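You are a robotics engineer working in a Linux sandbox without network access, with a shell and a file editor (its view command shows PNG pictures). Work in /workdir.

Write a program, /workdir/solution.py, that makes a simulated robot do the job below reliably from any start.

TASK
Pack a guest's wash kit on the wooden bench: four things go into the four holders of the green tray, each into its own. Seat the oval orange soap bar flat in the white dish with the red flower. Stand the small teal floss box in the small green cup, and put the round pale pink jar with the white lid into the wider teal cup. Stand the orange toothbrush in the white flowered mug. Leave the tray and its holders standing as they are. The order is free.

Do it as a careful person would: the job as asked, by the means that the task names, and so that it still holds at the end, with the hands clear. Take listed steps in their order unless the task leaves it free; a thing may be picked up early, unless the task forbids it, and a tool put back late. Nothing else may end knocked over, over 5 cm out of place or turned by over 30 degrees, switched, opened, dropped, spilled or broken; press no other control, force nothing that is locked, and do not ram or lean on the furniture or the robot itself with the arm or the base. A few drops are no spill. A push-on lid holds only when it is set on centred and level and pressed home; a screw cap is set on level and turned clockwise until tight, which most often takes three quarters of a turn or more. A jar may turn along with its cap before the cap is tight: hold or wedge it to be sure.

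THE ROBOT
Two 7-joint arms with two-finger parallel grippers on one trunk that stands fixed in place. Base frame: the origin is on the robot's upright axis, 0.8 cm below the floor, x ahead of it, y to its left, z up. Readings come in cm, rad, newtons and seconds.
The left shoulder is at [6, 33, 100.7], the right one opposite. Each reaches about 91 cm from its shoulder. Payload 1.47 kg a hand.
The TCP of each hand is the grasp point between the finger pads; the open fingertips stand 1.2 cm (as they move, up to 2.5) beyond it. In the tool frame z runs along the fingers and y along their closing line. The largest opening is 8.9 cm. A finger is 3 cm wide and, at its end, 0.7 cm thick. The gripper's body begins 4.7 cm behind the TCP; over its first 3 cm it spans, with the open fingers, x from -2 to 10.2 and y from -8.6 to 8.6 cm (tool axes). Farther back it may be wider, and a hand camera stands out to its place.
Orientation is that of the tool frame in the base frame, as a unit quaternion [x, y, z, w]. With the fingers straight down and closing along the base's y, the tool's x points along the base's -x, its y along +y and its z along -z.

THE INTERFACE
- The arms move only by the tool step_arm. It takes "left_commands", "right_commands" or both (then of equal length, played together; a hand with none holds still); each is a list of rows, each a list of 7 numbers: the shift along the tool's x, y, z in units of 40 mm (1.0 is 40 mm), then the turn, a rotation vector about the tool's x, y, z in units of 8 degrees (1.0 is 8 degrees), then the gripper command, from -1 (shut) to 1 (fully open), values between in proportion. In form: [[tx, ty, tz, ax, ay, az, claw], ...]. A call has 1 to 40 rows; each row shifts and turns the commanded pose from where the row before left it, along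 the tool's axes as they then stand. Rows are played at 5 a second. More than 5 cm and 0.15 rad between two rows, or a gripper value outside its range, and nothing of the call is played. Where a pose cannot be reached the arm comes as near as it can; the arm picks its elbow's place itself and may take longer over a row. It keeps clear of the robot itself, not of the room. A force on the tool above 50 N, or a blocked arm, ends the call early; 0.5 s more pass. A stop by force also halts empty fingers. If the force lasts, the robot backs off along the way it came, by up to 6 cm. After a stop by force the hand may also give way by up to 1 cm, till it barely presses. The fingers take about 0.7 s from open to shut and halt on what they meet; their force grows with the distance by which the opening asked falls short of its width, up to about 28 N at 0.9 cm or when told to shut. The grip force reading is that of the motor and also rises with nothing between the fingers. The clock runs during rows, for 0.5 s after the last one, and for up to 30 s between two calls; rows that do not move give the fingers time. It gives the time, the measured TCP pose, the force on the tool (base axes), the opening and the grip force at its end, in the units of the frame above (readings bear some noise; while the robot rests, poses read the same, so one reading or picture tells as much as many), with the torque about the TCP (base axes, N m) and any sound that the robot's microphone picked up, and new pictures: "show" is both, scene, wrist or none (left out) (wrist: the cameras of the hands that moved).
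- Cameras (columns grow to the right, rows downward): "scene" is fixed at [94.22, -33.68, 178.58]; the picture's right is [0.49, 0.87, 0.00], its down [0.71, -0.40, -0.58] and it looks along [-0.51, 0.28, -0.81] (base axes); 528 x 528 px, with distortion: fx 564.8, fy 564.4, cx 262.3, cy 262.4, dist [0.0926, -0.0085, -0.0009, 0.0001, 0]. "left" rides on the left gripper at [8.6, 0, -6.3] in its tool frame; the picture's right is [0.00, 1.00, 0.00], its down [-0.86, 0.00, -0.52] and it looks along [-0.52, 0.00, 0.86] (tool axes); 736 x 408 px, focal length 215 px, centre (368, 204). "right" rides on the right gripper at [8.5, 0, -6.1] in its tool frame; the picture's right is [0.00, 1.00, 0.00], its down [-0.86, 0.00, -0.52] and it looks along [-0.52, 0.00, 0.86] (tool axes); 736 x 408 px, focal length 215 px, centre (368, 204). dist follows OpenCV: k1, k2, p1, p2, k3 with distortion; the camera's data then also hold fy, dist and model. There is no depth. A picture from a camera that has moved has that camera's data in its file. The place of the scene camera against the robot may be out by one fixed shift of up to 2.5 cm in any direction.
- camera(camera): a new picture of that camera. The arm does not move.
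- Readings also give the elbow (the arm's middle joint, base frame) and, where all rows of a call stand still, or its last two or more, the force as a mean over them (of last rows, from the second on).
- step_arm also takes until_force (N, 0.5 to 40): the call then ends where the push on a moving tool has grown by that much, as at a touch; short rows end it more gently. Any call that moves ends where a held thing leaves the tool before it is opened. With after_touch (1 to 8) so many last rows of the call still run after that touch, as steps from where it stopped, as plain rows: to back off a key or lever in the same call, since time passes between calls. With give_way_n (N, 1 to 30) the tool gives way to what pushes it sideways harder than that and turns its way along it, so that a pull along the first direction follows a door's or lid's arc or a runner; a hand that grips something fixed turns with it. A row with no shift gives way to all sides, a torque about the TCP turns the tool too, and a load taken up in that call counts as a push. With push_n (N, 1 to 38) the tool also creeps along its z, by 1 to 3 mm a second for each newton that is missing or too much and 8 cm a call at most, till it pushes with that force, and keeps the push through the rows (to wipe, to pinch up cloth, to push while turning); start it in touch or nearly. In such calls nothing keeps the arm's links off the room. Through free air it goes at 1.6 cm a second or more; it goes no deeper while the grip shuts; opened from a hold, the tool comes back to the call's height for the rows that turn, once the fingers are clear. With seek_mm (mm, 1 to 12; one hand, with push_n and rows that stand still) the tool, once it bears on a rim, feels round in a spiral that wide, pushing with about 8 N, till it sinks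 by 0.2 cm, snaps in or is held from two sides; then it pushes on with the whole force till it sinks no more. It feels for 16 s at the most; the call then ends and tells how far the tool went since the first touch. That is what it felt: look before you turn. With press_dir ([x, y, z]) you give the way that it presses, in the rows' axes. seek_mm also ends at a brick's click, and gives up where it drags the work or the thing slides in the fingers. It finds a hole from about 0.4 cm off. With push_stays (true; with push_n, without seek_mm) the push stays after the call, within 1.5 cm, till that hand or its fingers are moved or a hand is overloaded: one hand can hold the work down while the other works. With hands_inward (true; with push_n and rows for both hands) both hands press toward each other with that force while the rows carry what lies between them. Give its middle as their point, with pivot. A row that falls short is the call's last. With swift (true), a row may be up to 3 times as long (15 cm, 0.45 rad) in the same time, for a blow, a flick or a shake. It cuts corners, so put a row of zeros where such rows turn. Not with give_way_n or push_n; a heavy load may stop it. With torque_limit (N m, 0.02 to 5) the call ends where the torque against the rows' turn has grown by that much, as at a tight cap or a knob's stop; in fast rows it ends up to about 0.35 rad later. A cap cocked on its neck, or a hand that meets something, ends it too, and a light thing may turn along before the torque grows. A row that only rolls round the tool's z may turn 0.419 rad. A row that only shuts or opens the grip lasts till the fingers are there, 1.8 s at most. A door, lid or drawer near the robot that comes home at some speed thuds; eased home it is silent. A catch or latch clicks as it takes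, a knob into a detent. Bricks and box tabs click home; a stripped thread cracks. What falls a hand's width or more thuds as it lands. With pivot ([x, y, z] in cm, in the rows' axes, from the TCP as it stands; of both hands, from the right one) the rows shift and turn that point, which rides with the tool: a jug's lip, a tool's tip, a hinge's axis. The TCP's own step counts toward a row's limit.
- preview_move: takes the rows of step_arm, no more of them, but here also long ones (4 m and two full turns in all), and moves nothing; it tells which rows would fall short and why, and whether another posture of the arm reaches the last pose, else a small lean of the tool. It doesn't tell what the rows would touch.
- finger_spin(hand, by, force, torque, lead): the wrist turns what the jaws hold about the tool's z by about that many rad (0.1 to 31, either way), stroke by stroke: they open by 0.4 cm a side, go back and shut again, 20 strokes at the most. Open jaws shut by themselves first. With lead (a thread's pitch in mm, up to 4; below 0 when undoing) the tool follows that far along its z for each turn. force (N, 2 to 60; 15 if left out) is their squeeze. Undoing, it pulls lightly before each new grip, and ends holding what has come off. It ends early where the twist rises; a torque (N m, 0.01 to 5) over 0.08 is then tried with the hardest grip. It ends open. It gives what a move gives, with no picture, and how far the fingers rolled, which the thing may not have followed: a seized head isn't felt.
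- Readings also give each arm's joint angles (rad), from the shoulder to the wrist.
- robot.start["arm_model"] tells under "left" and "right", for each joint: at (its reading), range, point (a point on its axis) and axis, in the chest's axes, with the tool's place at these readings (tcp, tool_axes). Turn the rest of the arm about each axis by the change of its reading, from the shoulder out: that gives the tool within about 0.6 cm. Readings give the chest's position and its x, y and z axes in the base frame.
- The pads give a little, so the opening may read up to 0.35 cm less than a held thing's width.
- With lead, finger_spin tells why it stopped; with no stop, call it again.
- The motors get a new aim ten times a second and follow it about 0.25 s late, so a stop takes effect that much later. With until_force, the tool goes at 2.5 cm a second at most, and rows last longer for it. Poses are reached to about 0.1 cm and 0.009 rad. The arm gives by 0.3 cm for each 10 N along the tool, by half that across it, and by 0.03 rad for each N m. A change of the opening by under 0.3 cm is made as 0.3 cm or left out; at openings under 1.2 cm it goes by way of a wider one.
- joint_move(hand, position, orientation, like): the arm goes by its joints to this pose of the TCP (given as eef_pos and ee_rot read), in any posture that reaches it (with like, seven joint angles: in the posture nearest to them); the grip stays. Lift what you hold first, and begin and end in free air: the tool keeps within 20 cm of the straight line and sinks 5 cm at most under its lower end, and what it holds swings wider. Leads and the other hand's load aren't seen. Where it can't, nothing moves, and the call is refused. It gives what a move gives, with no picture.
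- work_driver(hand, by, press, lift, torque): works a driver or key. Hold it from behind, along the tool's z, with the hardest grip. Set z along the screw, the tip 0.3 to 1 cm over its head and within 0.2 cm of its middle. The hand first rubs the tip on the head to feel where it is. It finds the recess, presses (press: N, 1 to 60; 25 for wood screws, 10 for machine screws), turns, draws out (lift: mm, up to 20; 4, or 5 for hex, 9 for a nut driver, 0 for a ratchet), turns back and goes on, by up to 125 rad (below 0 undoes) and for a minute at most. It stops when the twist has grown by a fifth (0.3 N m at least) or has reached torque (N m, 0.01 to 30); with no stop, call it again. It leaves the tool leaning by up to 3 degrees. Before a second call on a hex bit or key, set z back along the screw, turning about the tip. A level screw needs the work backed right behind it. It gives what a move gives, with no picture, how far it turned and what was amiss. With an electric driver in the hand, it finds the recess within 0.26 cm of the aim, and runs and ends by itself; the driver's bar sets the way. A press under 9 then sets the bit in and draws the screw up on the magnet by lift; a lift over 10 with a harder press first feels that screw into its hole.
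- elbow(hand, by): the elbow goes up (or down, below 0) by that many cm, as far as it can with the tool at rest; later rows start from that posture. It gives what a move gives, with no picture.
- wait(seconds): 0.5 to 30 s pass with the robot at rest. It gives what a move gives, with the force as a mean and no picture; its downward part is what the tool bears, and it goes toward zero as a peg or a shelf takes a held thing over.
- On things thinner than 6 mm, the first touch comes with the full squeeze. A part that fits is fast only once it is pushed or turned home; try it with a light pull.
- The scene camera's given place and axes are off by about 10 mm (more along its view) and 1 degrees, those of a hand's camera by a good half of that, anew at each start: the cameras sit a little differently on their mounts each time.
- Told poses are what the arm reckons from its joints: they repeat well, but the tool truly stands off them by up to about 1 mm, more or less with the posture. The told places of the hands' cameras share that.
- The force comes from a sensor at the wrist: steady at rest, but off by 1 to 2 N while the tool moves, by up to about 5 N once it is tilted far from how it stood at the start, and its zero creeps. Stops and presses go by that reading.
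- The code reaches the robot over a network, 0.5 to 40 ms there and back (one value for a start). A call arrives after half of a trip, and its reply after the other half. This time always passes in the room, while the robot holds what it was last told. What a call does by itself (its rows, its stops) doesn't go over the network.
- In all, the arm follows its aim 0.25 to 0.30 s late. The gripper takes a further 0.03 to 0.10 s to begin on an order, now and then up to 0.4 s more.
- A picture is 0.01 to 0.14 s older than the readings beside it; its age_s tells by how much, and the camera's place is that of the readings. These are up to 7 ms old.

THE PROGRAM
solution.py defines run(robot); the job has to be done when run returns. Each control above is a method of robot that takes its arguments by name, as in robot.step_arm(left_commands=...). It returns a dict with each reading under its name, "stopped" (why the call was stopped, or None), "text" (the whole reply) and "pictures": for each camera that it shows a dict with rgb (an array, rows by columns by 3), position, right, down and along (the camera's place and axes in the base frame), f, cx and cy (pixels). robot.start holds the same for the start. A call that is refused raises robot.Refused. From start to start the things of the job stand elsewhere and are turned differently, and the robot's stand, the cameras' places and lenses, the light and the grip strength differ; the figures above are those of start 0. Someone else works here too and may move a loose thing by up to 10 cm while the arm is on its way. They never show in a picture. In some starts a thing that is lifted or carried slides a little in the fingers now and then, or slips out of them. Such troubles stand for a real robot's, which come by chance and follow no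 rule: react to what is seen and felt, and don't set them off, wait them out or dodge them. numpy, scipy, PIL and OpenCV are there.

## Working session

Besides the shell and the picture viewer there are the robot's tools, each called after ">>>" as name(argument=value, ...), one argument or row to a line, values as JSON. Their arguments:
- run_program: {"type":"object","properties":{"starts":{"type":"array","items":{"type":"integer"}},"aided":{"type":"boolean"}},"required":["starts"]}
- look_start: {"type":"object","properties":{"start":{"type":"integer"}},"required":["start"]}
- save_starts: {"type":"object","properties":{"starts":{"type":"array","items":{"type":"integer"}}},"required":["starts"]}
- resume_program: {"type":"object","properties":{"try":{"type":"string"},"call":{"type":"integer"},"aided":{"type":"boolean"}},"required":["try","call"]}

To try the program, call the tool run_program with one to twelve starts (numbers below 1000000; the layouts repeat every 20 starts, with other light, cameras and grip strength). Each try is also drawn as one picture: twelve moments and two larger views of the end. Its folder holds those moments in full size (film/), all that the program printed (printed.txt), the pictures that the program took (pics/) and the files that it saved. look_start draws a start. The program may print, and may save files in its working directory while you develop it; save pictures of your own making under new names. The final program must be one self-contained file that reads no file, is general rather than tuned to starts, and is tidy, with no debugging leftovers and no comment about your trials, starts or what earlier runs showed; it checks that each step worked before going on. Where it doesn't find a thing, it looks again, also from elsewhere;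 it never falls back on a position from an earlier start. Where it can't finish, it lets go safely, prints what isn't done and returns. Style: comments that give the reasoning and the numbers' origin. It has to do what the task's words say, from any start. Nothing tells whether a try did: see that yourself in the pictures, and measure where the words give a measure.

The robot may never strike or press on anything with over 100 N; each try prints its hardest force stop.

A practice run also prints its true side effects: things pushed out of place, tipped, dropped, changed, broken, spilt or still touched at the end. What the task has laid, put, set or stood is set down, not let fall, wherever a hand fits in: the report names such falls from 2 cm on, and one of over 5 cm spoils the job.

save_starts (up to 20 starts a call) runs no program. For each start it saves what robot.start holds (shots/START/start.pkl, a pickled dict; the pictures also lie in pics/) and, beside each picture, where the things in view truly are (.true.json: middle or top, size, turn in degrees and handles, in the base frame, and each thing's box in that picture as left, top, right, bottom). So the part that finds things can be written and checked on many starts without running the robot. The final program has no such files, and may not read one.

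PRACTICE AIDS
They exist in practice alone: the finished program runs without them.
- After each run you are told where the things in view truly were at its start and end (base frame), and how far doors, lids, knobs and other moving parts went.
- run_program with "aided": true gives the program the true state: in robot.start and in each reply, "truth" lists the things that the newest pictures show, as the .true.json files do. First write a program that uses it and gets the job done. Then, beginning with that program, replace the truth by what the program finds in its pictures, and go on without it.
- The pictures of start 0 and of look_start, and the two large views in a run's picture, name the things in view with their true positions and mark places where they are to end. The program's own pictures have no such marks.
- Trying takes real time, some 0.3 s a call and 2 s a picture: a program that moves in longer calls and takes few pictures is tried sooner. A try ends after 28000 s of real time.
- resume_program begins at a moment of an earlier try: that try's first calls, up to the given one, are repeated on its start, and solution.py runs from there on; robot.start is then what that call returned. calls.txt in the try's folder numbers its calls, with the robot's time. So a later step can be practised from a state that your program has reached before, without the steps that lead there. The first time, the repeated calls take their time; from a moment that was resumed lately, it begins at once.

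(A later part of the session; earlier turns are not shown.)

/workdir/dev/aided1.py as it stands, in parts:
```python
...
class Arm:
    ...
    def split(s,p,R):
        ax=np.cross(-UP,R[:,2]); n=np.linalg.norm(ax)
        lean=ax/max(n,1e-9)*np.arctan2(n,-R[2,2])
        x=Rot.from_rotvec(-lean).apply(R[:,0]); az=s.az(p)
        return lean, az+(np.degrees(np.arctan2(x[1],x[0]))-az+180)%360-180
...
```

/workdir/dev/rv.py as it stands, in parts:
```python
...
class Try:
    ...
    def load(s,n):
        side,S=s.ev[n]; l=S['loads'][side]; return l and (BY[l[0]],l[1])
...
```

View /workdir/runs/021_start211/film.png

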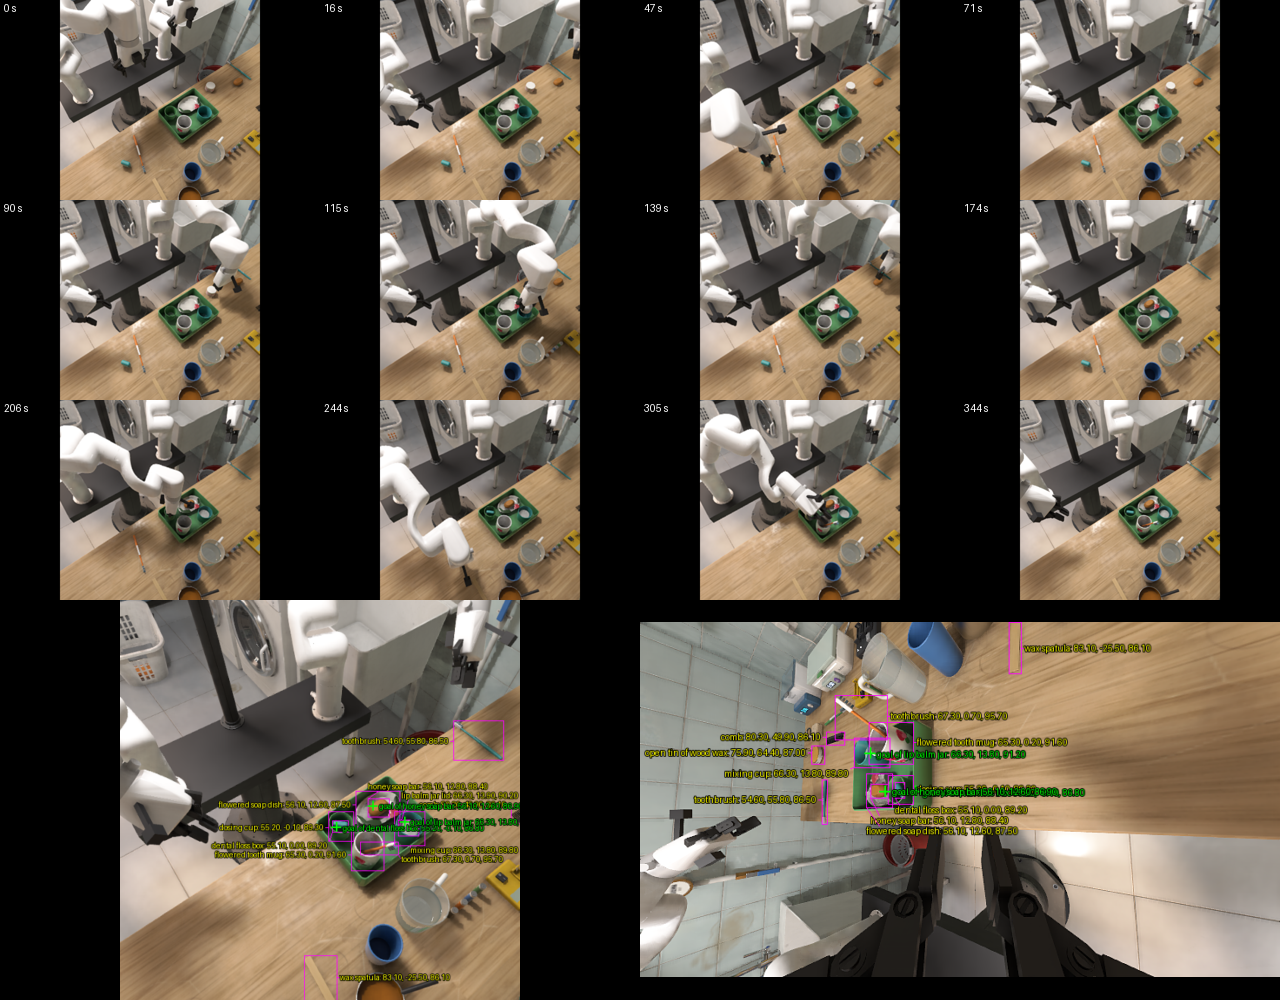

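>>> run_program(
  starts=[301,322,343,364,385,406,427,448,469,490],
)

```text
start 301: the program ran to its end; ended at 311 s after 181 calls; force stops 0; side effects: none; picture: runs/022_start301/film.png
truly, at the start (base frame, cm): dental floss box middle [69.9, -17.3, 88.1], turned 163.0 degrees; dosing cup top [49.8, -1.9, 86.6], turned -91.0 degrees; honey soap bar middle [44.0, 43.0, 87.2], turned 90.0 degrees; flower dish top [51.1, 10.5, 86.7], turned -1.0 degrees; lip balm jar middle [50.0, 28.6, 87.6], turned -91.0 degrees; mixing cup middle [61.1, 11.3, 89.6], turned -91.0 degrees; toothbrush middle [60.8, -34.2, 86.5], turned -148.0 degrees; rose mug top [59.8, -2.2, 86.7], turned -91.0 degrees; lip balm jar lid middle [50.0, 28.6, 89.1], turned -91.0 degrees; flowered soap dish middle [51.1, 10.5, 87.3], turned -1.0 degrees; dosing cup middle [49.8, -1.9, 89.1], turned -91.0 degrees; peg tray middle [55.5, 5.4, 88.7], turned -91.0 degrees; flowered tooth mug middle [59.8, -2.2, 91.4], turned -91.0 degrees; cleaning sponge middle [69.9, -84.9, 87.4]; face cloth middle [79.2, -61.3, 86.0], its own corners [[68.8, -51.4, 86.2], [69.2, -71.2, 86.0], [89.0, -70.9, 86.0], [88.7, -51.2, 86.1]], 100% lying open
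truly, at the end (base frame, cm): dental floss box middle [49.9, -1.9, 89.1], turned 45.0 degrees; dosing cup top [49.9, -1.8, 86.6], turned -91.0 degrees; honey soap bar middle [51.1, 10.5, 88.2], turned 87.0 degrees; flower dish top [51.1, 10.5, 86.7], turned -1.0 degrees; lip balm jar middle [61.2, 11.2, 88.5], turned -105.0 degrees; mixing cup middle [61.1, 11.2, 89.6], turned -91.0 degrees; toothbrush middle [59.5, -0.5, 95.6], turned 106.0 degrees; rose mug top [59.8, -2.2, 86.7], turned -91.0 degrees; toothbrush middle [51.2, 53.7, 86.3], turned -91.0 degrees; dosing cup middle [49.9, -1.8, 89.1], turned -91.0 degrees; flowered tooth mug middle [59.8, -2.2, 91.4], turned -91.0 degrees; flowered soap dish middle [51.1, 10.5, 87.3], turned -1.0 degrees; lip balm jar lid middle [61.2, 11.2, 90.0], turned -105.0 degrees; comb middle [76.7, 46.9, 85.9], turned -96.0 degrees; wax spatula middle [76.7, -28.6, 85.9], turned -95.0 degrees; open tin of wood wax middle [72.8, 61.5, 86.8], turned -91.0 degrees
truly, parts that move: left bench top drawer slides from 0 (shut) to 343 (open) mm: 0 at the start, 0 to 0 on the way, 0 at the end; battery tester bay spring contact slides from 0 (shut) to 3 (open) mm: -0 at the start, -0 to -0 on the way, -0 at the end; battery tester switch turns from -7 (shut) to 7 (open) degrees: -7 at the start, -7 to -7 on the way, -7 at the end; right bench top drawer slides from 0 (shut) to 343 (open) mm: 0 at the start, 0 to 0 on the way, 0 at the end
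The toothbrush: it is no longer where it was seen.
Done: the jar is in the teal cup.
Done: the soap bar is in the flowered dish.
Done: the floss box is in the green cup.
Done: the toothbrush is in the flowered mug.

start 322: the program ran to its end; ended at 276 s after 168 calls; force stops 0; side effects: none; picture: runs/022_start322/film.png
truly, at the start (base frame, cm): dental floss box middle [58.9, -33.2, 88.3], turned -158.0 degrees; dosing cup top [64.1, -1.7, 86.8], turned -88.0 degrees; honey soap bar middle [65.0, 42.7, 87.4], turned 94.0 degrees; flower dish top [64.8, 10.8, 86.9], turned 2.0 degrees; lip balm jar middle [62.8, 28.8, 87.8], turned -88.0 degrees; mixing cup middle [74.7, 12.1, 89.9], turned -88.0 degrees; toothbrush middle [74.1, -31.7, 86.7], turned -115.0 degrees; rose mug top [74.1, -1.4, 86.9], turned -88.0 degrees
truly, at the end (base frame, cm): dental floss box middle [64.0, -1.6, 89.2], turned -136.0 degrees; dosing cup top [64.0, -1.6, 86.8], turned -89.0 degrees; honey soap bar middle [64.8, 10.9, 88.4], turned 90.0 degrees; flower dish top [64.8, 10.8, 86.9], turned 2.0 degrees; mixing cup middle [74.9, 12.1, 89.9], turned -89.0 degrees; toothbrush middle [75.6, -0.6, 95.9], turned 31.0 degrees; rose mug top [74.1, -1.4, 86.9], turned -88.0 degrees; toothbrush middle [62.6, 54.0, 86.5], turned -88.0 degrees; dosing cup middle [64.0, -1.6, 89.4], turned -89.0 degrees; flowered tooth mug middle [74.1, -1.4, 91.6], turned -88.0 degrees; comb middle [88.5, 48.5, 86.1], turned -93.0 degrees; open tin of wood wax middle [83.8, 62.9, 87.0], turned -88.0 degrees; flowered soap dish middle [64.8, 10.8, 87.5], turned 2.0 degrees; lip balm jar lid middle [74.9, 12.1, 90.2], turned -89.0 degrees; wax spatula middle [92.3,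 -26.9, 86.1], turned -92.0 degrees; left bench top drawer middle [73.7, 61.1, 73.5], slid to 0.0 (shut 0.0, open 34.3)
truly, parts that move: left bench top drawer slides from 0 (shut) to 343 (open) mm: 0 at the start, 0 to 0 on the way, 0 at the end; battery tester switch turns from -7 (shut) to 7 (open) degrees: -7 at the start, -7 to -7 on the way, -7 at the end
Done: the jar is in the teal cup.
Done: the soap bar is in the flowered dish.
Done: the floss box is in the green cup.
Done: the toothbrush is in the flowered mug.

start 343: the program ran to its end; ended at 294 s after 175 calls; force stops 0; side effects: none; picture: runs/022_start343/film.png
truly, at the start (base frame, cm): dental floss box middle [68.2, -22.4, 89.3], turned -165.0 degrees; dosing cup top [55.8, -4.6, 87.8], turned -91.0 degrees; honey soap bar middle [76.9, 31.4, 88.4], turned -40.0 degrees; flower dish top [56.9, 7.8, 87.9], turned -1.0 degrees; lip balm jar middle [55.6, 25.9, 88.7], turned -91.0 degrees; mixing cup middle [66.9, 8.8, 90.8], turned -91.0 degrees; toothbrush middle [54.5, -34.6, 87.7], turned 148.0 degrees; rose mug top [65.8, -4.7, 87.9], turned -91.0 degrees; lip balm jar lid middle [55.6, 25.9, 90.2], turned -91.0 degrees; flowered soap dish middle [56.9, 7.8, 88.5], turned -1.0 degrees; dosing cup middle [55.8, -4.6, 90.3], turned -91.0 degrees; peg tray middle [61.4, 2.8, 89.9], turned -91.0 degrees; flowered tooth mug middle [65.8, -4.7, 92.5], turned -91.0 degrees
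truly, at the end (base frame, cm): dental floss box middle [55.8, -4.6, 90.2], turned -135.0 degrees; dosing cup top [55.8, -4.7, 87.8], turned -91.0 degrees; honey soap bar middle [57.0, 8.0, 89.4], turned -91.0 degrees; flower dish top [56.9, 7.8, 87.9], turned -1.0 degrees; lip balm jar middle [66.9, 8.8, 89.6], turned -81.0 degrees; mixing cup middle [66.9, 8.8, 90.8], turned -90.0 degrees; toothbrush middle [67.0, -5.9, 96.8], turned -44.0 degrees; rose mug top [65.8, -4.7, 87.9], turned -91.0 degrees; toothbrush middle [56.4, 51.1, 87.5], turned -91.0 degrees; dosing cup middle [55.8, -4.7, 90.3], turned -91.0 degrees; flowered tooth mug middle [65.8, -4.7, 92.5], turned -91.0 degrees; flowered soap dish middle [56.9, 7.8, 88.5], turned -1.0 degrees; comb middle [82.0, 44.6, 87.1], turned -96.0 degrees; lip balm jar lid middle [66.9, 8.8, 91.1], turned -81.0 degrees; open tin of wood wax middle [77.9, 59.2, 88.0], turned -91.0 degrees; wax spatula middle [83.1, -30.9, 87.0], turned -95.0 degrees
truly, parts that move: left bench top drawer slides from 0 (shut) to 343 (open) mm: 0 at the start, 0 to 0 on the way, 0 at the end; battery tester bay spring contact slides from 0 (shut) to 3 (open) mm: -0 at the start, -0 to -0 on the way, -0 at the end; battery tester switch turns from -7 (shut) to 7 (open) degrees: -7 at the start, -7 to -7 on the way, -7 at the end; ultraviolet steriliser start button slides from 0 (shut) to 3 (open) mm: -0 at the start, -0 to -0 on the way, -0 at the end
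The soap bar: it is no longer where it was seen.
Done: the jar is in the teal cup.
Done: the soap bar is in the flowered dish.
Done: the floss box is in the green cup.
Done: the toothbrush is in the flowered mug.

start 364: the program ran to its end; ended at 288 s after 169 calls; force stops 0; side effects: none; picture: runs/022_start364/film.png
truly, at the start (base frame, cm): dental floss box middle [43.6, -18.4, 87.4], turned 95.0 degrees; dosing cup top [49.6, -8.7, 85.9], turned -92.0 degrees; honey soap bar middle [58.4, 35.4, 86.5], turned 99.0 degrees; flower dish top [51.1, 3.8, 86.0], turned -2.0 degrees; lip balm jar middle [50.3, 21.8, 86.9], turned -92.0 degrees; mixing cup middle [61.1, 4.4, 88.9], turned -92.0 degrees; toothbrush middle [49.5, -27.8, 85.8], turned 97.0 degrees; rose mug top [59.6, -9.1, 86.0], turned -92.0 degrees; dosing cup middle [49.6, -8.7, 88.4], turned -92.0 degrees; flowered tooth mug middle [59.6, -9.1, 90.7], turned -92.0 degrees; peg tray middle [55.4, -1.4, 88.0], turned -92.0 degrees; flowered soap dish middle [51.1, 3.8, 86.6], turned -2.0 degrees; lip balm jar lid middle [50.3, 21.8, 88.4], turned -92.0 degrees
truly, at the end (base frame, cm): dental floss box middle [49.5, -8.6, 88.4], turned 45.0 degrees; dosing cup top [49.5, -8.7, 85.9], turned -92.0 degrees; honey soap bar middle [51.0, 3.8, 87.5], turned 86.0 degrees; flower dish top [51.1, 3.8, 86.0], turned -2.0 degrees; mixing cup middle [61.1, 4.4, 88.9], turned -92.0 degrees; toothbrush middle [61.1, -8.3, 95.0], turned 30.0 degrees; rose mug top [59.6, -9.1, 86.0], turned -92.0 degrees; toothbrush middle [51.9, 47.0, 85.6], turned -92.0 degrees; dosing cup middle [49.5, -8.7, 88.4], turned -92.0 degrees; flowered tooth mug middle [59.6, -9.1, 90.7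], turned -92.0 degrees; flowered soap dish middle [51.1, 3.8, 86.6], turned -2.0 degrees; wax spatula middle [76.0, -35.8, 85.2], turned -96.0 degrees; lip balm jar lid middle [61.0, 4.4, 89.3], turned -106.0 degrees; comb middle [77.3, 39.7, 85.2], turned -97.0 degrees; open tin of wood wax middle [73.6, 54.4, 86.1], turned -92.0 degrees; rinsing beaker middle [77.6, -21.3, 90.0], turned -92.0 degrees
truly, parts that move: left bench top drawer slides from 0 (shut) to 343 (open) mm: 0 at the start, 0 to 0 on the way, 0 at the end; battery tester switch turns from -7 (shut) to 7 (open) degrees: -7 at the start, -7 to -7 on the way, -7 at the end
Done: the jar is in the teal cup.
Done: the soap bar is in the flowered dish.
Done: the floss box is in the green cup.
Done: the toothbrush is in the flowered mug.

start 385: the program ran to its end; ended at 298 s after 175 calls; force stops 0; side effects: none; picture: runs/022_start385/film.png
truly, at the start (base frame, cm): dental floss box middle [61.5, -28.1, 88.2], turned -23.0 degrees; dosing cup top [50.9, -5.3, 86.7], turned -94.0 degrees; honey soap bar middle [64.9, 34.7, 87.3], turned 56.0 degrees; flower dish top [52.7, 7.1, 86.8], turned -4.0 degrees; lip balm jar middle [52.3, 25.2, 87.7], turned -94.0 degrees; mixing cup middle [62.8, 7.5, 89.7], turned -94.0 degrees; toothbrush middle [53.4, -47.4, 86.6], turned -139.0 degrees; rose mug top [60.9, -5.9, 86.8], turned -94.0 degrees; dosing cup middle [50.9, -5.3, 89.2], turned -94.0 degrees; lip balm jar lid middle [52.3, 25.2, 89.2], turned -94.0 degrees; flowered soap dish middle [52.7, 7.1, 87.4], turned -4.0 degrees; flowered tooth mug middle [60.9, -5.9, 91.5], turned -94.0 degrees; peg tray middle [56.9, 1.8, 88.8], turned -94.0 degrees
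truly, at the end (base frame, cm): dental floss box middle [50.9, -5.3, 89.2], turned 45.0 degrees; dosing cup top [50.9, -5.3, 86.7], turned -93.0 degrees; honey soap bar middle [52.7, 7.2, 88.3], turned 85.0 degrees; flower dish top [52.7, 7.1, 86.8], turned -4.0 degrees; mixing cup middle [62.8, 7.5, 89.7], turned -94.0 degrees; toothbrush middle [61.7, -7.4, 95.8], turned -63.0 degrees; rose mug top [60.9, -5.9, 86.8], turned -94.0 degrees; toothbrush middle [54.4, 50.3, 86.4], turned -94.0 degrees; dosing cup middle [50.9, -5.3, 89.2], turned -93.0 degrees; flowered tooth mug middle [60.9, -5.9, 91.5], turned -94.0 degrees; flowered soap dish middle [52.7, 7.1, 87.4], turned -4.0 degrees; wax spatula middle [76.8, -33.0, 86.0], turned -98.0 degrees; lip balm jar lid middle [62.8, 7.5, 90.1], turned -114.0 degrees; blush brush middle [80.2, -41.1, 87.2], turned -89.0 degrees; comb middle [79.7, 42.5, 86.0], turned -99.0 degrees; powder brush middle [79.8, -49.3, 87.2], turned -89.0 degrees
truly, parts that move: left bench top drawer slides from 0 (shut) to 343 (open) mm: 0 at the start, 0 to 0 on the way, 0 at the end; battery tester switch turns from -7 (shut) to 7 (open) degrees: -7 at the start, -7 to -7 on the way, -7 at the end; ultraviolet steriliser start button slides from 0 (shut) to 3 (open) mm: -0 at the start, -0 to -0 on the way, -0 at the end
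The soap bar: it is no longer where it was seen.
Done: the jar is in the teal cup.
Done: the soap bar is in the flowered dish.
Done: the floss box is in the green cup.
Done: the toothbrush is in the flowered mug.

start 406: the program ran to its end; ended at 7 s after 12 calls; force stops 0; side effects: none; picture: runs/022_start406/film.png
truly, at the start (base frame, cm): dental floss box middle [65.2, 9.0, 88.9], turned -138.0 degrees; dosing cup top [44.1, 35.5, 87.4], turned -49.0 degrees; honey soap bar middle [50.5, 69.3, 88.0], turned -68.0 degrees; flower dish top [36.7, 45.5, 87.5], turned 41.0 degrees; lip balm jar middle [23.7, 58.1, 88.4], turned -49.0 degrees; mixing cup middle [43.5, 52.9, 90.5], turned -49.0 degrees; toothbrush middle [65.0, 32.8, 87.3], turned 57.0 degrees; rose mug top [51.7, 42.0, 87.5], turned -49.0 degrees; flowered soap dish middle [36.7, 45.5, 88.1], turned 41.0 degrees; peg tray middle [43.3, 44.7, 89.5], turned -49.0 degrees; flowered tooth mug middle [51.7, 42.0, 92.2], turned -49.0 degrees; dosing cup middle [44.1, 35.5, 90.0], turned -49.0 degrees; lip balm jar lid middle [23.7, 58.1, 89.9], turned -49.0 degrees; measuring jug middle [62.7, 55.4, 92.6], turned -39.0 degrees; battery middle [59.5, 67.2, 89.1], turned -49.0 degrees; battery middle [57.4, 69.6, 89.1], turned -49.0 degrees
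truly, at the end (base frame, cm): dental floss box middle [65.2, 9.0, 88.9], turned -138.0 degrees; dosing cup top [44.1, 35.5, 87.4], turned -49.0 degrees; honey soap bar middle [50.5, 69.3, 88.0], turned -68.0 degrees; flower dish top [36.7, 45.5, 87.5], turned 41.0 degrees; lip balm jar middle [23.7, 58.1, 88.4], turned -49.0 degrees; mixing cup middle [43.5, 52.9, 90.5], turned -49.0 degrees; toothbrush middle [65.0, 32.8, 87.3], turned 57.0 degrees; rose mug top [51.7, 42.0, 87.5], turned -49.0 degrees; flowered soap dish middle [36.7, 45.5, 88.1], turned 41.0 degrees; peg tray middle [43.3, 44.7, 89.5], turned -49.0 degrees; flowered tooth mug middle [51.7, 42.0, 92.2], turned -49.0 degrees; dosing cup middle [44.1, 35.5, 90.0], turned -49.0 degrees; lip balm jar lid middle [23.7, 58.1, 89.9], turned -49.0 degrees; measuring jug middle [62.7, 55.4, 92.6], turned -39.0 degrees; battery middle [59.5, 67.2, 89.1], turned -49.0 degrees; battery middle [57.4, 69.6, 89.1], turned -49.0 degrees
The survey: the arm fell short of its goal.
The survey: the arm fell short of its goal.
The survey: the arm fell short of its goal.
NOT done: the jar was not seen seated in the teal cup.
NOT done: the soap bar was not seen seated in the flowered dish.
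NOT done: the floss box was not seen seated in the green cup.
NOT done: the toothbrush was not seen seated in the flowered mug.

start 427: the program ran to its end; ended at 308 s after 184 calls; force stops 0; side effects: none; picture: runs/022_start427/film.png
truly, at the start (base frame, cm): dental floss box middle [64.3, -13.2, 87.9], turned -133.0 degrees; dosing cup top [53.5, 0.9, 86.4], turned -85.0 degrees; honey soap bar middle [67.7, 30.4, 87.0], turned -131.0 degrees; flower dish top [53.4, 13.5, 86.5], turned 5.0 degrees; lip balm jar middle [50.4, 31.3, 87.3], turned -85.0 degrees; mixing cup middle [63.3, 15.3, 89.4], turned -85.0 degrees; toothbrush middle [51.4, -28.1, 86.3], turned 110.0 degrees; rose mug top [63.5, 1.8, 86.5], turned -85.0 degrees; lip balm jar lid middle [50.4, 31.3, 88.8], turned -85.0 degrees; flowered soap dish middle [53.4, 13.5, 87.0], turned 5.0 degrees; dosing cup middle [53.5, 0.9, 88.9], turned -85.0 degrees; peg tray middle [58.3, 8.9, 88.5], turned -85.0 degrees; flowered tooth mug middle [63.5, 1.8, 91.1], turned -85.0 degrees
truly, at the end (base frame, cm): dental floss box middle [53.4, 1.0, 88.8], turned -135.0 degrees; dosing cup top [53.4, 1.0, 86.4], turned -85.0 degrees; honey soap bar middle [53.6, 13.4, 88.0], turned 94.0 degrees; flower dish top [53.4, 13.4, 86.5], turned 5.0 degrees; lip balm jar middle [63.9, 15.5, 88.2], turned -100.0 degrees; mixing cup middle [63.8, 15.5, 89.4], turned -84.0 degrees; toothbrush middle [65.1, 2.2, 95.4], turned 11.0 degrees; rose mug top [63.5, 1.8, 86.5], turned -85.0 degrees; toothbrush middle [48.7, 56.4, 86.0], turned -85.0 degrees; dosing cup middle [53.4, 1.0, 88.9], turned -85.0 degrees; comb middle [74.9, 52.4, 85.7], turned -90.0 degrees; open tin of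 wood wax middle [69.4, 66.5, 86.6], turned -85.0 degrees; flowered tooth mug middle [63.5, 1.8, 91.1], turned -85.0 degrees; flowered soap dish middle [53.4, 13.4, 87.0], turned 5.0 degrees; lip balm jar lid middle [63.9, 15.5, 89.7], turned -100.0 degrees; left bench top drawer middle [59.3, 64.2, 73.1], slid to 0.0 (shut 0.0, open 34.3)
truly, parts that move: left bench top drawer slides from 0 (shut) to 343 (open) mm: 0 at the start, 0 to 0 on the way, 0 at the end; battery tester switch turns from -7 (shut) to 7 (open) degrees: -7 at the start, -7 to -7 on the way, -7 at the end
The toothbrush: it slipped from the fingers.
Done: the jar is in the teal cup.
Done: the soap bar is in the flowered dish.
Done: the floss box is in the green cup.
Done: the toothbrush is in the flowered mug.

start 448: the program ran to its end; ended at 281 s after 170 calls; force stops 0; side effects: none; picture: runs/022_start448/film.png
truly, at the start (base frame, cm): dental floss box middle [43.9, -19.8, 88.7], turned 67.0 degrees; honey soap bar middle [75.8, 25.9, 87.8], turned 164.0 degrees; flower dish top [50.8, 7.7, 87.3], turned 0.0 degrees; lip balm jar middle [49.5, 25.7, 88.1], turned -90.0 degrees; mixing cup middle [60.8, 8.6, 90.2], turned -90.0 degrees; toothbrush middle [53.5, -26.5, 87.1], turned 6.0 degrees; dosing cup middle [49.7, -4.8, 89.7], turned -90.0 degrees; flowered tooth mug middle [59.7, -4.8, 91.9], turned -90.0 degrees; lip balm jar lid middle [49.5, 25.7, 89.6], turned -90.0 degrees; flowered soap dish middle [50.8, 7.7, 87.8], turned 0.0 degrees; peg tray middle [55.3, 2.7, 89.3], turned -90.0 degrees
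truly, at the end (base frame, cm): dental floss box middle [49.5, -4.7, 89.6], turned 44.0 degrees; dosing cup top [49.6, -4.8, 87.2], turned -91.0 degrees; honey soap bar middle [50.8, 7.8, 88.8], turned 89.0 degrees; flower dish top [50.8, 7.7, 87.3], turned 0.0 degrees; lip balm jar middle [61.4, 9.2, 89.0], turned -105.0 degrees; mixing cup middle [61.5, 9.1, 90.2], turned -92.0 degrees; toothbrush middle [61.3, -4.1, 96.2], turned 29.0 degrees; rose mug top [59.7, -4.8, 87.3], turned -90.0 degrees; toothbrush middle [50.2, 50.9, 86.8], turned -90.0 degrees; dosing cup middle [49.6, -4.8, 89.7], turned -91.0 degrees; flowered tooth mug middle [59.7, -4.8, 91.9], turned -90.0 degrees; flowered soap dish middle [50.8, 7.7, 87.8], turned 0.0 degrees; comb middle [75.8, 44.5, 86.5], turned -95.0 degrees; lip balm jar lid middle [61.4, 9.2, 90.5], turned -105.0 degrees; open tin of wood wax middle [71.7, 59.1, 87.4], turned -90.0 degrees; wax spatula middle [77.0, -31.0, 86.4], turned -94.0 degrees
truly, parts that move: left bench top drawer slides from 0 (shut) to 343 (open) mm: 0 at the start, 0 to 0 on the way, 0 at the end; battery tester switch turns from -7 (shut) to 7 (open) degrees: -7 at the start, -7 to -7 on the way, -7 at the end; ultraviolet steriliser start button slides from 0 (shut) to 3 (open) mm: -0 at the start, -0 to -0 on the way, -0 at the end; battery tester bay spring contact slides from 0 (shut) to 3 (open) mm: -0 at the start, -0 to -0 on the way, -0 at the end
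Done: the jar is in the teal cup.
Done: the soap bar is in the flowered dish.
Done: the floss box is in the green cup.
Done: the toothbrush is in the flowered mug.

start 469: the program ran to its end; ended at 290 s after 168 calls; force stops 0; side effects: none; picture: runs/022_start469/film.png
truly, at the start (base frame, cm): dental floss box middle [53.1, -20.8, 88.2], turned -68.0 degrees; dosing cup top [49.3, -2.9, 86.7], turned -88.0 degrees; honey soap bar middle [62.7, 52.4, 87.3], turned 155.0 degrees; flower dish top [49.9, 9.7, 86.8], turned 2.0 degrees; lip balm jar middle [47.7, 27.6, 87.7], turned -88.0 degrees; mixing cup middle [59.8, 11.1, 89.8], turned -88.0 degrees; toothbrush middle [50.4, -38.8, 86.6], turned 92.0 degrees; rose mug top [59.3, -2.5, 86.8], turned -88.0 degrees; lip balm jar lid middle [47.7, 27.6, 89.2], turned -88.0 degrees; flowered soap dish middle [49.9, 9.7, 87.4], turned 2.0 degrees; dosing cup middle [49.3, -2.9, 89.3], turned -88.0 degrees; peg tray middle [54.5, 4.9, 88.8], turned -88.0 degrees; flowered tooth mug middle [59.3, -2.5, 91.5], turned -88.0 degrees
truly, at the end (base frame, cm): dental floss box middle [49.2, -2.7, 89.1], turned 45.0 degrees; dosing cup top [49.2, -2.7, 86.7], turned -88.0 degrees; honey soap bar middle [49.9, 9.8, 88.3], turned -90.0 degrees; flower dish top [49.9, 9.7, 86.8], turned 2.0 degrees; mixing cup middle [60.5, 11.1, 89.8], turned -87.0 degrees; toothbrush middle [60.8, -1.7, 95.8], turned 30.0 degrees; rose mug top [59.3, -2.5, 86.8], turned -88.0 degrees; toothbrush middle [47.3, 52.8, 86.4], turned -88.0 degrees; dosing cup middle [49.2, -2.7, 89.3], turned -88.0 degrees; flowered tooth mug middle [59.3, -2.5, 91.5], turned -88.0 degrees; comb middle [73.2, 47.6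, 86.0], turned -93.0 degrees; open tin of wood wax middle [68.4, 61.9, 86.9], turned -88.0 degrees; flowered soap dish middle [49.9, 9.7, 87.4], turned 2.0 degrees; lip balm jar lid middle [60.5, 11.1, 90.1], turned -98.0 degrees; left bench top drawer middle [58.2, 60.0, 73.4], slid to 0.0 (shut 0.0, open 34.3); wax spatula middle [77.8, -27.8, 86.0], turned -92.0 degrees
truly, parts that move: left bench top drawer slides from 0 (shut) to 343 (open) mm: 0 at the start, 0 to 0 on the way, 0 at the end; battery tester switch turns from -7 (shut) to 7 (open) degrees: -7 at the start, -7 to -7 on the way, -7 at the end; ultraviolet steriliser start button slides from 0 (shut) to 3 (open) mm: -0 at the start, -0 to -0 on the way, -0 at the end; battery tester bay spring contact slides from 0 (shut) to 3 (open) mm: -0 at the start, -0 to -0 on the way, -0 at the end
Done: the jar is in the teal cup.
Done: the soap bar is in the flowered dish.
Done: the floss box is in the green cup.
Done: the toothbrush is in the flowered mug.

start 490: the program ran to its end; ended at 325 s after 180 calls; force stops 0; side effects: none; picture: runs/022_start490/film.png
truly, at the start (base frame, cm): dental floss box middle [29.3, -34.6, 89.3], turned 43.0 degrees; dosing cup top [31.7, -5.5, 87.8], turned -91.0 degrees; honey soap bar middle [39.4, 44.8, 88.4], turned 16.0 degrees; flower dish top [33.0, 6.9, 87.9], turned -1.0 degrees; lip balm jar middle [32.0, 25.0, 88.7], turned -91.0 degrees; mixing cup middle [43.1, 7.7, 90.8], turned -91.0 degrees; toothbrush middle [43.5, -49.7, 87.7], turned 3.0 degrees; flowered tooth mug middle [41.7, -5.8, 92.5], turned -91.0 degrees; lip balm jar lid middle [32.0, 25.0, 90.2], turned -91.0 degrees; dosing cup middle [31.7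, -5.5, 90.3], turned -91.0 degrees; flowered soap dish middle [33.0, 6.9, 88.4], turned -1.0 degrees; peg tray middle [37.4, 1.8, 89.9], turned -91.0 degrees; rinsing beaker middle [60.0, -17.7, 91.9], turned -91.0 degrees; measuring jug middle [58.9, -3.4, 92.9], turned -81.0 degrees; wax spatula middle [58.6, -32.2, 87.0], turned -95.0 degrees; battery middle [64.6, 10.7, 89.4], turned -91.0 degrees
truly, at the end (base frame, cm): dental floss box middle [31.7, -5.5, 90.2], turned 45.0 degrees; honey soap bar middle [33.0, 7.0, 89.4], turned -94.0 degrees; flower dish top [33.0, 6.9, 87.9], turned -1.0 degrees; lip balm jar middle [43.3, 7.8, 89.6], turned -79.0 degrees; mixing cup middle [43.3, 7.8, 90.8], turned -93.0 degrees; toothbrush middle [42.6, -7.2, 96.8], turned -61.0 degrees; toothbrush middle [33.1, 50.1, 87.5], turned -91.0 degrees; dosing cup middle [31.7, -5.5, 90.3], turned -91.0 degrees; flowered tooth mug middle [41.7, -5.8, 92.5], turned -91.0 degrees; flowered soap dish middle [33.0, 6.9, 88.4], turned -1.0 degrees; lip balm jar lid middle [43.3, 7.8, 91.1], turned -79.0 degrees; comb middle [58.6, 43.3, 87.1], turned -96.0 degrees; wax spatula middle [58.6, -32.2, 87.0], turned -95.0 degrees; open tin of wood wax middle [54.7, 57.9, 88.0], turned -91.0 degrees; blush brush middle [62.4, -40.2, 88.2], turned -86.0 degrees
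truly, parts that move: left bench top drawer slides from 0 (shut) to 343 (open) mm: 0 at the start, 0 to 0 on the way, 0 at the end; battery tester switch turns from -7 (shut) to 7 (open) degrees: -7 at the start, -7 to -7 on the way, -7 at the end; wax warmer dial turns from 0 (shut) to 180 (open) degrees: 0 at the start, 0 to 0 on the way, 0 at the end; brush washer button button slides from 0 (shut) to 3 (open) mm: -0 at the start, -0 to -0 on the way, -0 at the end
The soap bar: it is no longer where it was seen.
Done: the jar is in the teal cup.
Done: the soap bar is in the flowered dish.
Done: the floss box is in the green cup.
Done: the toothbrush is in the flowered mug.
```

View /workdir/runs/022_start406/film.png

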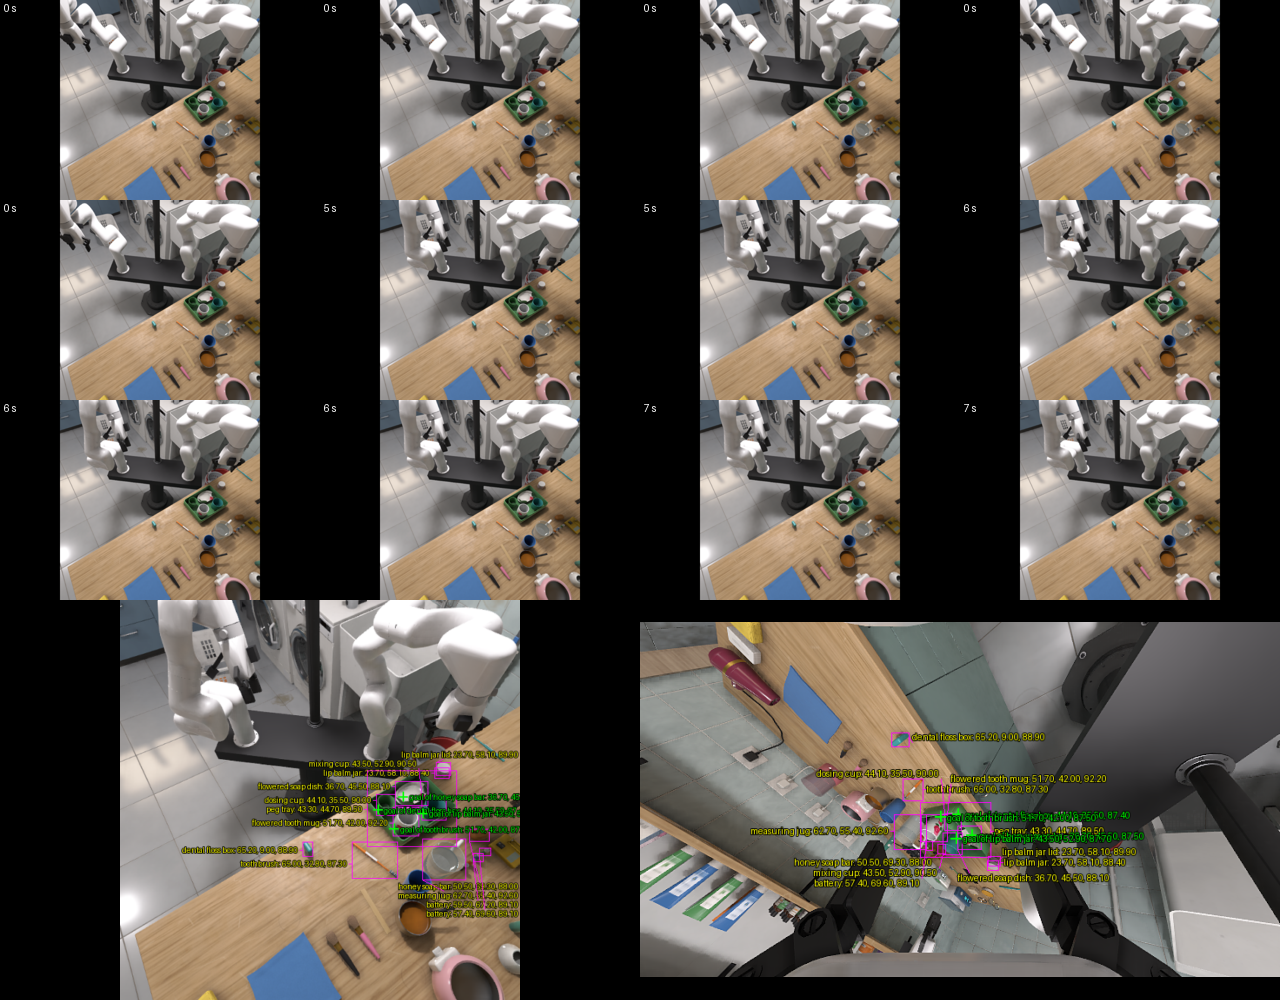

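>>> save_starts(
  starts=[406,2006,2026,2046,2066,2086,2106,2126,2146,2166,2002,2022,2042,2062,2082,2014,2034,2054,2074,2094],
)

```text
shots/406: start.pkl, pics/000_scene.true.json, pics/000_right.true.json, pics/000_left.true.json
shots/2006: start.pkl, pics/000_scene.true.json, pics/000_right.true.json, pics/000_left.true.json
shots/2026: start.pkl, pics/000_scene.true.json, pics/000_right.true.json, pics/000_left.true.json
shots/2046: start.pkl, pics/000_scene.true.json, pics/000_right.true.json, pics/000_left.true.json
shots/2066: start.pkl, pics/000_scene.true.json, pics/000_right.true.json, pics/000_left.true.json
shots/2086: start.pkl, pics/000_scene.true.json, pics/000_right.true.json, pics/000_left.true.json
shots/2106: start.pkl, pics/000_scene.true.json, pics/000_right.true.json, pics/000_left.true.json
shots/2126: start.pkl, pics/000_scene.true.json, pics/000_right.true.json, pics/000_left.true.json
shots/2146: start.pkl, pics/000_scene.true.json, pics/000_right.true.json, pics/000_left.true.json
shots/2166: start.pkl, pics/000_scene.true.json, pics/000_right.true.json, pics/000_left.true.json
shots/2002: start.pkl, pics/000_scene.true.json, pics/000_right.true.json, pics/000_left.true.json
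shots/2022: start.pkl, pics/000_scene.true.json, pics/000_right.true.json, pics/000_left.true.json
shots/2042: start.pkl, pics/000_scene.true.json, pics/000_right.true.json, pics/000_left.true.json
shots/2062: start.pkl, pics/000_scene.true.json, pics/000_right.true.json, pics/000_left.true.json
shots/2082: start.pkl, pics/000_scene.true.json, pics/000_right.true.json, pics/000_left.true.json
shots/2014: start.pkl, pics/000_scene.true.json, pics/000_right.true.json, pics/000_left.true.json
shots/2034: start.pkl, pics/000_scene.true.json, pics/000_right.true.json, pics/000_left.true.json
shots/2054: start.pkl, pics/000_scene.true.json, pics/000_right.true.json, pics/000_left.true.json
shots/2074: start.pkl, pics/000_scene.true.json, pics/000_right.true.json, pics/000_left.true.json
shots/2094: start.pkl, pics/000_scene.true.json, pics/000_right.true.json, pics/000_left.true.json
```

```bash
cd /workdir/dev && cat > stands.py <<'E'
import glob,json,pickle,sys,numpy as np,collections
R=collections.defaultdict(lambda:collections.defaultdict(list))
for d in glob.glob('/workdir/shots/*'):
    st=int(d.split('/')[-1]); T={}
    for f in glob.glob(d+'/pics/*.true.json'):
        j=json.load(open(f)); j=j if isinstance(j,list) else [x for v in j.values() if isinstance(v,list) for x in v]
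        for t in j:
            if isinstance(t,dict) and 'centre' in t: T[t['name']]=t
    t=T.get('mixing cup') or T.get('peg tray')
    R[st%20][(round(t['centre'][0]/2)*2,round(t['centre'][1]/2)*2,round((t['yaw']+90)/3)*3) if t else None].append(st)
for k in sorted(R):
    if len(R[k])>1 or len(sys.argv)>1: print(k,'; '.join(f'{p}: {len(v)}x {sorted(v)[:4] if len(v)<5 else ""}' for p,v in R[k].items()))
print(sum(len(v) for r in R.values() for v in r.values()))
E
python stands.py; python - <<'E'
import pickle
for st in (406,2006):
    s=pickle.load(open(f'/workdir/shots/{st}/start.pkl','rb')); print({k:v for k,v in s.items() if any(w in k for w in ('eef','rot','joint','chest pos'))}, s['pictures']['scene']['position'])
E
```

```text
6 (44, 52, 42): 6x ; (68, 6, -3): 6x 
14 (56, 12, 3): 5x ; (66, 12, 3): 2x [1014, 2074]
60
{'left_eef_pos': [35.87, 47.29, 120.59], 'left_ee_rot': [0.0, 1.0, 0.001, 0.0], 'left_joint angles': [-1.248, -0.475, 0.518, 1.712, 0.236, 1.84, 2.428], 'right_eef_pos': [34.42, -40.36, 123.72], 'right_ee_rot': [0.0, 1.0, -0.003, -0.001], 'right_joint angles': [1.213, -0.775, -0.641, 1.613, -0.522, 2.133, -2.716], 'chest position': [0.02, -0.01, 100.7]} [100.07  19.26 191.45]
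{'left_eef_pos': [37.82, 10.07, 115.99], 'left_ee_rot': [0.0, 1.0, 0.0, 0.0], 'left_joint angles': [0.834, -0.246, -0.171, 1.738, -0.042, 1.648, -2.478], 'right_eef_pos': [34.05, -19.37, 117.6], 'right_ee_rot': [0.0, 1.0, 0.0, 0.0], 'right_joint angles': [1.136, -0.557, -0.428, 1.881, -0.225, 1.772, -2.419], 'chest position': [0.01, -0.01, 100.7]} [ 54.29 -69.09 164.64]
```

>>> save_starts(
  starts=[3000,3001,3002,3003,3004,3005,3006,3007,3008,3009,3010,3011,3012,3013,3014,3015,3016,3017,3018,3019],
)

```text
shots/3000: start.pkl, pics/000_scene.true.json, pics/000_right.true.json, pics/000_left.true.json
shots/3001: start.pkl, pics/000_scene.true.json, pics/000_right.true.json, pics/000_left.true.json
shots/3002: start.pkl, pics/000_scene.true.json, pics/000_right.true.json, pics/000_left.true.json
shots/3003: start.pkl, pics/000_scene.true.json, pics/000_right.true.json, pics/000_left.true.json
shots/3004: start.pkl, pics/000_scene.true.json, pics/000_right.true.json, pics/000_left.true.json
shots/3005: start.pkl, pics/000_scene.true.json, pics/000_right.true.json, pics/000_left.true.json
shots/3006: start.pkl, pics/000_scene.true.json, pics/000_right.true.json, pics/000_left.true.json
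shots/3007: start.pkl, pics/000_scene.true.json, pics/000_right.true.json, pics/000_left.true.json
shots/3008: start.pkl, pics/000_scene.true.json, pics/000_right.true.json, pics/000_left.true.json
shots/3009: start.pkl, pics/000_scene.true.json, pics/000_right.true.json, pics/000_left.true.json
shots/3010: start.pkl, pics/000_scene.true.json, pics/000_right.true.json, pics/000_left.true.json
shots/3011: start.pkl, pics/000_scene.true.json, pics/000_right.true.json, pics/000_left.true.json
shots/3012: start.pkl, pics/000_scene.true.json, pics/000_right.true.json, pics/000_left.true.json
shots/3013: start.pkl, pics/000_scene.true.json, pics/000_right.true.json, pics/000_left.true.json
shots/3014: start.pkl, pics/000_scene.true.json, pics/000_right.true.json, pics/000_left.true.json
shots/3015: start.pkl, pics/000_scene.true.json, pics/000_right.true.json, pics/000_left.true.json
shots/3016: start.pkl, pics/000_scene.true.json, pics/000_right.true.json, pics/000_left.true.json
shots/3017: start.pkl, pics/000_scene.true.json, pics/000_right.true.json, pics/000_left.true.json
shots/3018: start.pkl, pics/000_scene.true.json, pics/000_right.true.json, pics/000_left.true.json
shots/3019: start.pkl, pics/000_scene.true.json, pics/000_right.true.json, pics/000_left.true.json
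```

>>> save_starts(
  starts=[41020,41021,41022,41023,41024,41025,41026,41027,41028,41029,41030,41031,41032,41033,41034,41035,41036,41037,41038,41039],
)

```text
shots/41020: start.pkl, pics/000_scene.true.json, pics/000_right.true.json, pics/000_left.true.json
shots/41021: start.pkl, pics/000_scene.true.json, pics/000_right.true.json, pics/000_left.true.json
shots/41022: start.pkl, pics/000_scene.true.json, pics/000_right.true.json, pics/000_left.true.json
shots/41023: start.pkl, pics/000_scene.true.json, pics/000_right.true.json, pics/000_left.true.json
shots/41024: start.pkl, pics/000_scene.true.json, pics/000_right.true.json, pics/000_left.true.json
shots/41025: start.pkl, pics/000_scene.true.json, pics/000_right.true.json, pics/000_left.true.json
shots/41026: start.pkl, pics/000_scene.true.json, pics/000_right.true.json, pics/000_left.true.json
shots/41027: start.pkl, pics/000_scene.true.json, pics/000_right.true.json, pics/000_left.true.json
shots/41028: start.pkl, pics/000_scene.true.json, pics/000_right.true.json, pics/000_left.true.json
shots/41029: start.pkl, pics/000_scene.true.json, pics/000_right.true.json, pics/000_left.true.json
shots/41030: start.pkl, pics/000_scene.true.json, pics/000_right.true.json, pics/000_left.true.json
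shots/41031: start.pkl, pics/000_scene.true.json, pics/000_right.true.json, pics/000_left.true.json
shots/41032: start.pkl, pics/000_scene.true.json, pics/000_right.true.json, pics/000_left.true.json
shots/41033: start.pkl, pics/000_scene.true.json, pics/000_right.true.json, pics/000_left.true.json
shots/41034: start.pkl, pics/000_scene.true.json, pics/000_right.true.json, pics/000_left.true.json
shots/41035: start.pkl, pics/000_scene.true.json, pics/000_right.true.json, pics/000_left.true.json
shots/41036: start.pkl, pics/000_scene.true.json, pics/000_right.true.json, pics/000_left.true.json
shots/41037: start.pkl, pics/000_scene.true.json, pics/000_right.true.json, pics/000_left.true.json
shots/41038: start.pkl, pics/000_scene.true.json, pics/000_right.true.json, pics/000_left.true.json
shots/41039: start.pkl, pics/000_scene.true.json, pics/000_right.true.json, pics/000_left.true.json
```

>>> save_starts(
  starts=[5000,5001,5002,5003,5004,5005,5006,5007,5008,5009,5010,5011,5012,5013,5014,5015,5016,5017,5018,5019],
)

```text
shots/5000: start.pkl, pics/000_scene.true.json, pics/000_right.true.json, pics/000_left.true.json
shots/5001: start.pkl, pics/000_scene.true.json, pics/000_right.true.json, pics/000_left.true.json
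shots/5002: start.pkl, pics/000_scene.true.json, pics/000_right.true.json, pics/000_left.true.json
shots/5003: start.pkl, pics/000_scene.true.json, pics/000_right.true.json, pics/000_left.true.json
shots/5004: start.pkl, pics/000_scene.true.json, pics/000_right.true.json, pics/000_left.true.json
shots/5005: start.pkl, pics/000_scene.true.json, pics/000_right.true.json, pics/000_left.true.json
shots/5006: start.pkl, pics/000_scene.true.json, pics/000_right.true.json, pics/000_left.true.json
shots/5007: start.pkl, pics/000_scene.true.json, pics/000_right.true.json, pics/000_left.true.json
shots/5008: start.pkl, pics/000_scene.true.json, pics/000_right.true.json, pics/000_left.true.json
shots/5009: start.pkl, pics/000_scene.true.json, pics/000_right.true.json, pics/000_left.true.json
shots/5010: start.pkl, pics/000_scene.true.json, pics/000_right.true.json, pics/000_left.true.json
shots/5011: start.pkl, pics/000_scene.true.json, pics/000_right.true.json, pics/000_left.true.json
shots/5012: start.pkl, pics/000_scene.true.json, pics/000_right.true.json, pics/000_left.true.json
shots/5013: start.pkl, pics/000_scene.true.json, pics/000_right.true.json, pics/000_left.true.json
shots/5014: start.pkl, pics/000_scene.true.json, pics/000_right.true.json, pics/000_left.true.json
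shots/5015: start.pkl, pics/000_scene.true.json, pics/000_right.true.json, pics/000_left.true.json
shots/5016: start.pkl, pics/000_scene.true.json, pics/000_right.true.json, pics/000_left.true.json
shots/5017: start.pkl, pics/000_scene.true.json, pics/000_right.true.json, pics/000_left.true.json
shots/5018: start.pkl, pics/000_scene.true.json, pics/000_right.true.json, pics/000_left.true.json
shots/5019: start.pkl, pics/000_scene.true.json, pics/000_right.true.json, pics/000_left.true.json
```

>>> save_starts(
  starts=[6000,6001,6002,6003,6004,6005,6006,6007,6008,6009,6010,6011,6012,6013,6014,6015,6016,6017,6018,6019],
)

```text
shots/6000: start.pkl, pics/000_scene.true.json, pics/000_right.true.json, pics/000_left.true.json
shots/6001: start.pkl, pics/000_scene.true.json, pics/000_right.true.json, pics/000_left.true.json
shots/6002: start.pkl, pics/000_scene.true.json, pics/000_right.true.json, pics/000_left.true.json
shots/6003: start.pkl, pics/000_scene.true.json, pics/000_right.true.json, pics/000_left.true.json
shots/6004: start.pkl, pics/000_scene.true.json, pics/000_right.true.json, pics/000_left.true.json
shots/6005: start.pkl, pics/000_scene.true.json, pics/000_right.true.json, pics/000_left.true.json
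shots/6006: start.pkl, pics/000_scene.true.json, pics/000_right.true.json, pics/000_left.true.json
shots/6007: start.pkl, pics/000_scene.true.json, pics/000_right.true.json, pics/000_left.true.json
shots/6008: start.pkl, pics/000_scene.true.json, pics/000_right.true.json, pics/000_left.true.json
shots/6009: start.pkl, pics/000_scene.true.json, pics/000_right.true.json, pics/000_left.true.json
shots/6010: start.pkl, pics/000_scene.true.json, pics/000_right.true.json, pics/000_left.true.json
shots/6011: start.pkl, pics/000_scene.true.json, pics/000_right.true.json, pics/000_left.true.json
shots/6012: start.pkl, pics/000_scene.true.json, pics/000_right.true.json, pics/000_left.true.json
shots/6013: start.pkl, pics/000_scene.true.json, pics/000_right.true.json, pics/000_left.true.json
shots/6014: start.pkl, pics/000_scene.true.json, pics/000_right.true.json, pics/000_left.true.json
shots/6015: start.pkl, pics/000_scene.true.json, pics/000_right.true.json, pics/000_left.true.json
shots/6016: start.pkl, pics/000_scene.true.json, pics/000_right.true.json, pics/000_left.true.json
shots/6017: start.pkl, pics/000_scene.true.json, pics/000_right.true.json, pics/000_left.true.json
shots/6018: start.pkl, pics/000_scene.true.json, pics/000_right.true.json, pics/000_left.true.json
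shots/6019: start.pkl, pics/000_scene.true.json, pics/000_right.true.json, pics/000_left.true.json
```

>>> save_starts(
  starts=[7000,7001,7002,7003,7004,7005,7006,7007,7008,7009,7010,7011,7012,7013,7014,7015,7016,7017,7018,7019],
)

```text
shots/7000: start.pkl, pics/000_scene.true.json, pics/000_right.true.json, pics/000_left.true.json
shots/7001: start.pkl, pics/000_scene.true.json, pics/000_right.true.json, pics/000_left.true.json
shots/7002: start.pkl, pics/000_scene.true.json, pics/000_right.true.json, pics/000_left.true.json
shots/7003: start.pkl, pics/000_scene.true.json, pics/000_right.true.json, pics/000_left.true.json
shots/7004: start.pkl, pics/000_scene.true.json, pics/000_right.true.json, pics/000_left.true.json
shots/7005: start.pkl, pics/000_scene.true.json, pics/000_right.true.json, pics/000_left.true.json
shots/7006: start.pkl, pics/000_scene.true.json, pics/000_right.true.json, pics/000_left.true.json
shots/7007: start.pkl, pics/000_scene.true.json, pics/000_right.true.json, pics/000_left.true.json
shots/7008: start.pkl, pics/000_scene.true.json, pics/000_right.true.json, pics/000_left.true.json
shots/7009: start.pkl, pics/000_scene.true.json, pics/000_right.true.json, pics/000_left.true.json
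shots/7010: start.pkl, pics/000_scene.true.json, pics/000_right.true.json, pics/000_left.true.json
shots/7011: start.pkl, pics/000_scene.true.json, pics/000_right.true.json, pics/000_left.true.json
shots/7012: start.pkl, pics/000_scene.true.json, pics/000_right.true.json, pics/000_left.true.json
shots/7013: start.pkl, pics/000_scene.true.json, pics/000_right.true.json, pics/000_left.true.json
shots/7014: start.pkl, pics/000_scene.true.json, pics/000_right.true.json, pics/000_left.true.json
shots/7015: start.pkl, pics/000_scene.true.json, pics/000_right.true.json, pics/000_left.true.json
shots/7016: start.pkl, pics/000_scene.true.json, pics/000_right.true.json, pics/000_left.true.json
shots/7017: start.pkl, pics/000_scene.true.json, pics/000_right.true.json, pics/000_left.true.json
shots/7018: start.pkl, pics/000_scene.true.json, pics/000_right.true.json, pics/000_left.true.json
shots/7019: start.pkl, pics/000_scene.true.json, pics/000_right.true.json, pics/000_left.true.json
```

```bash
cd /workdir/dev && python stands.py all
```

```text
0 (64, 2, -6): 7x 
1 (62, 12, 0): 7x 
2 (74, 12, 3): 12x 
3 (66, 8, 0): 7x 
4 (62, 4, -3): 7x 
5 (62, 8, -3): 7x 
6 (68, 6, -3): 9x ; (44, 52, 42): 8x 
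7 (64, 16, 6): 7x 
8 (60, 8, 0): 7x 
9 (60, 12, 3): 7x 
10 (44, 8, 0): 7x 
11 (66, 14, 0): 7x 
12 (64, 16, 6): 7x 
13 (58, 14, 6): 7x 
14 (56, 12, 3): 8x ; (66, 12, 3): 4x [1014, 2074, 3014, 5014]
15 (68, 6, -3): 7x 
16 (62, 8, 0): 7x 
17 (66, 4, -6): 7x 
18 (62, 10, 0): 7x 
19 (66, 12, 0): 7x 
160
```

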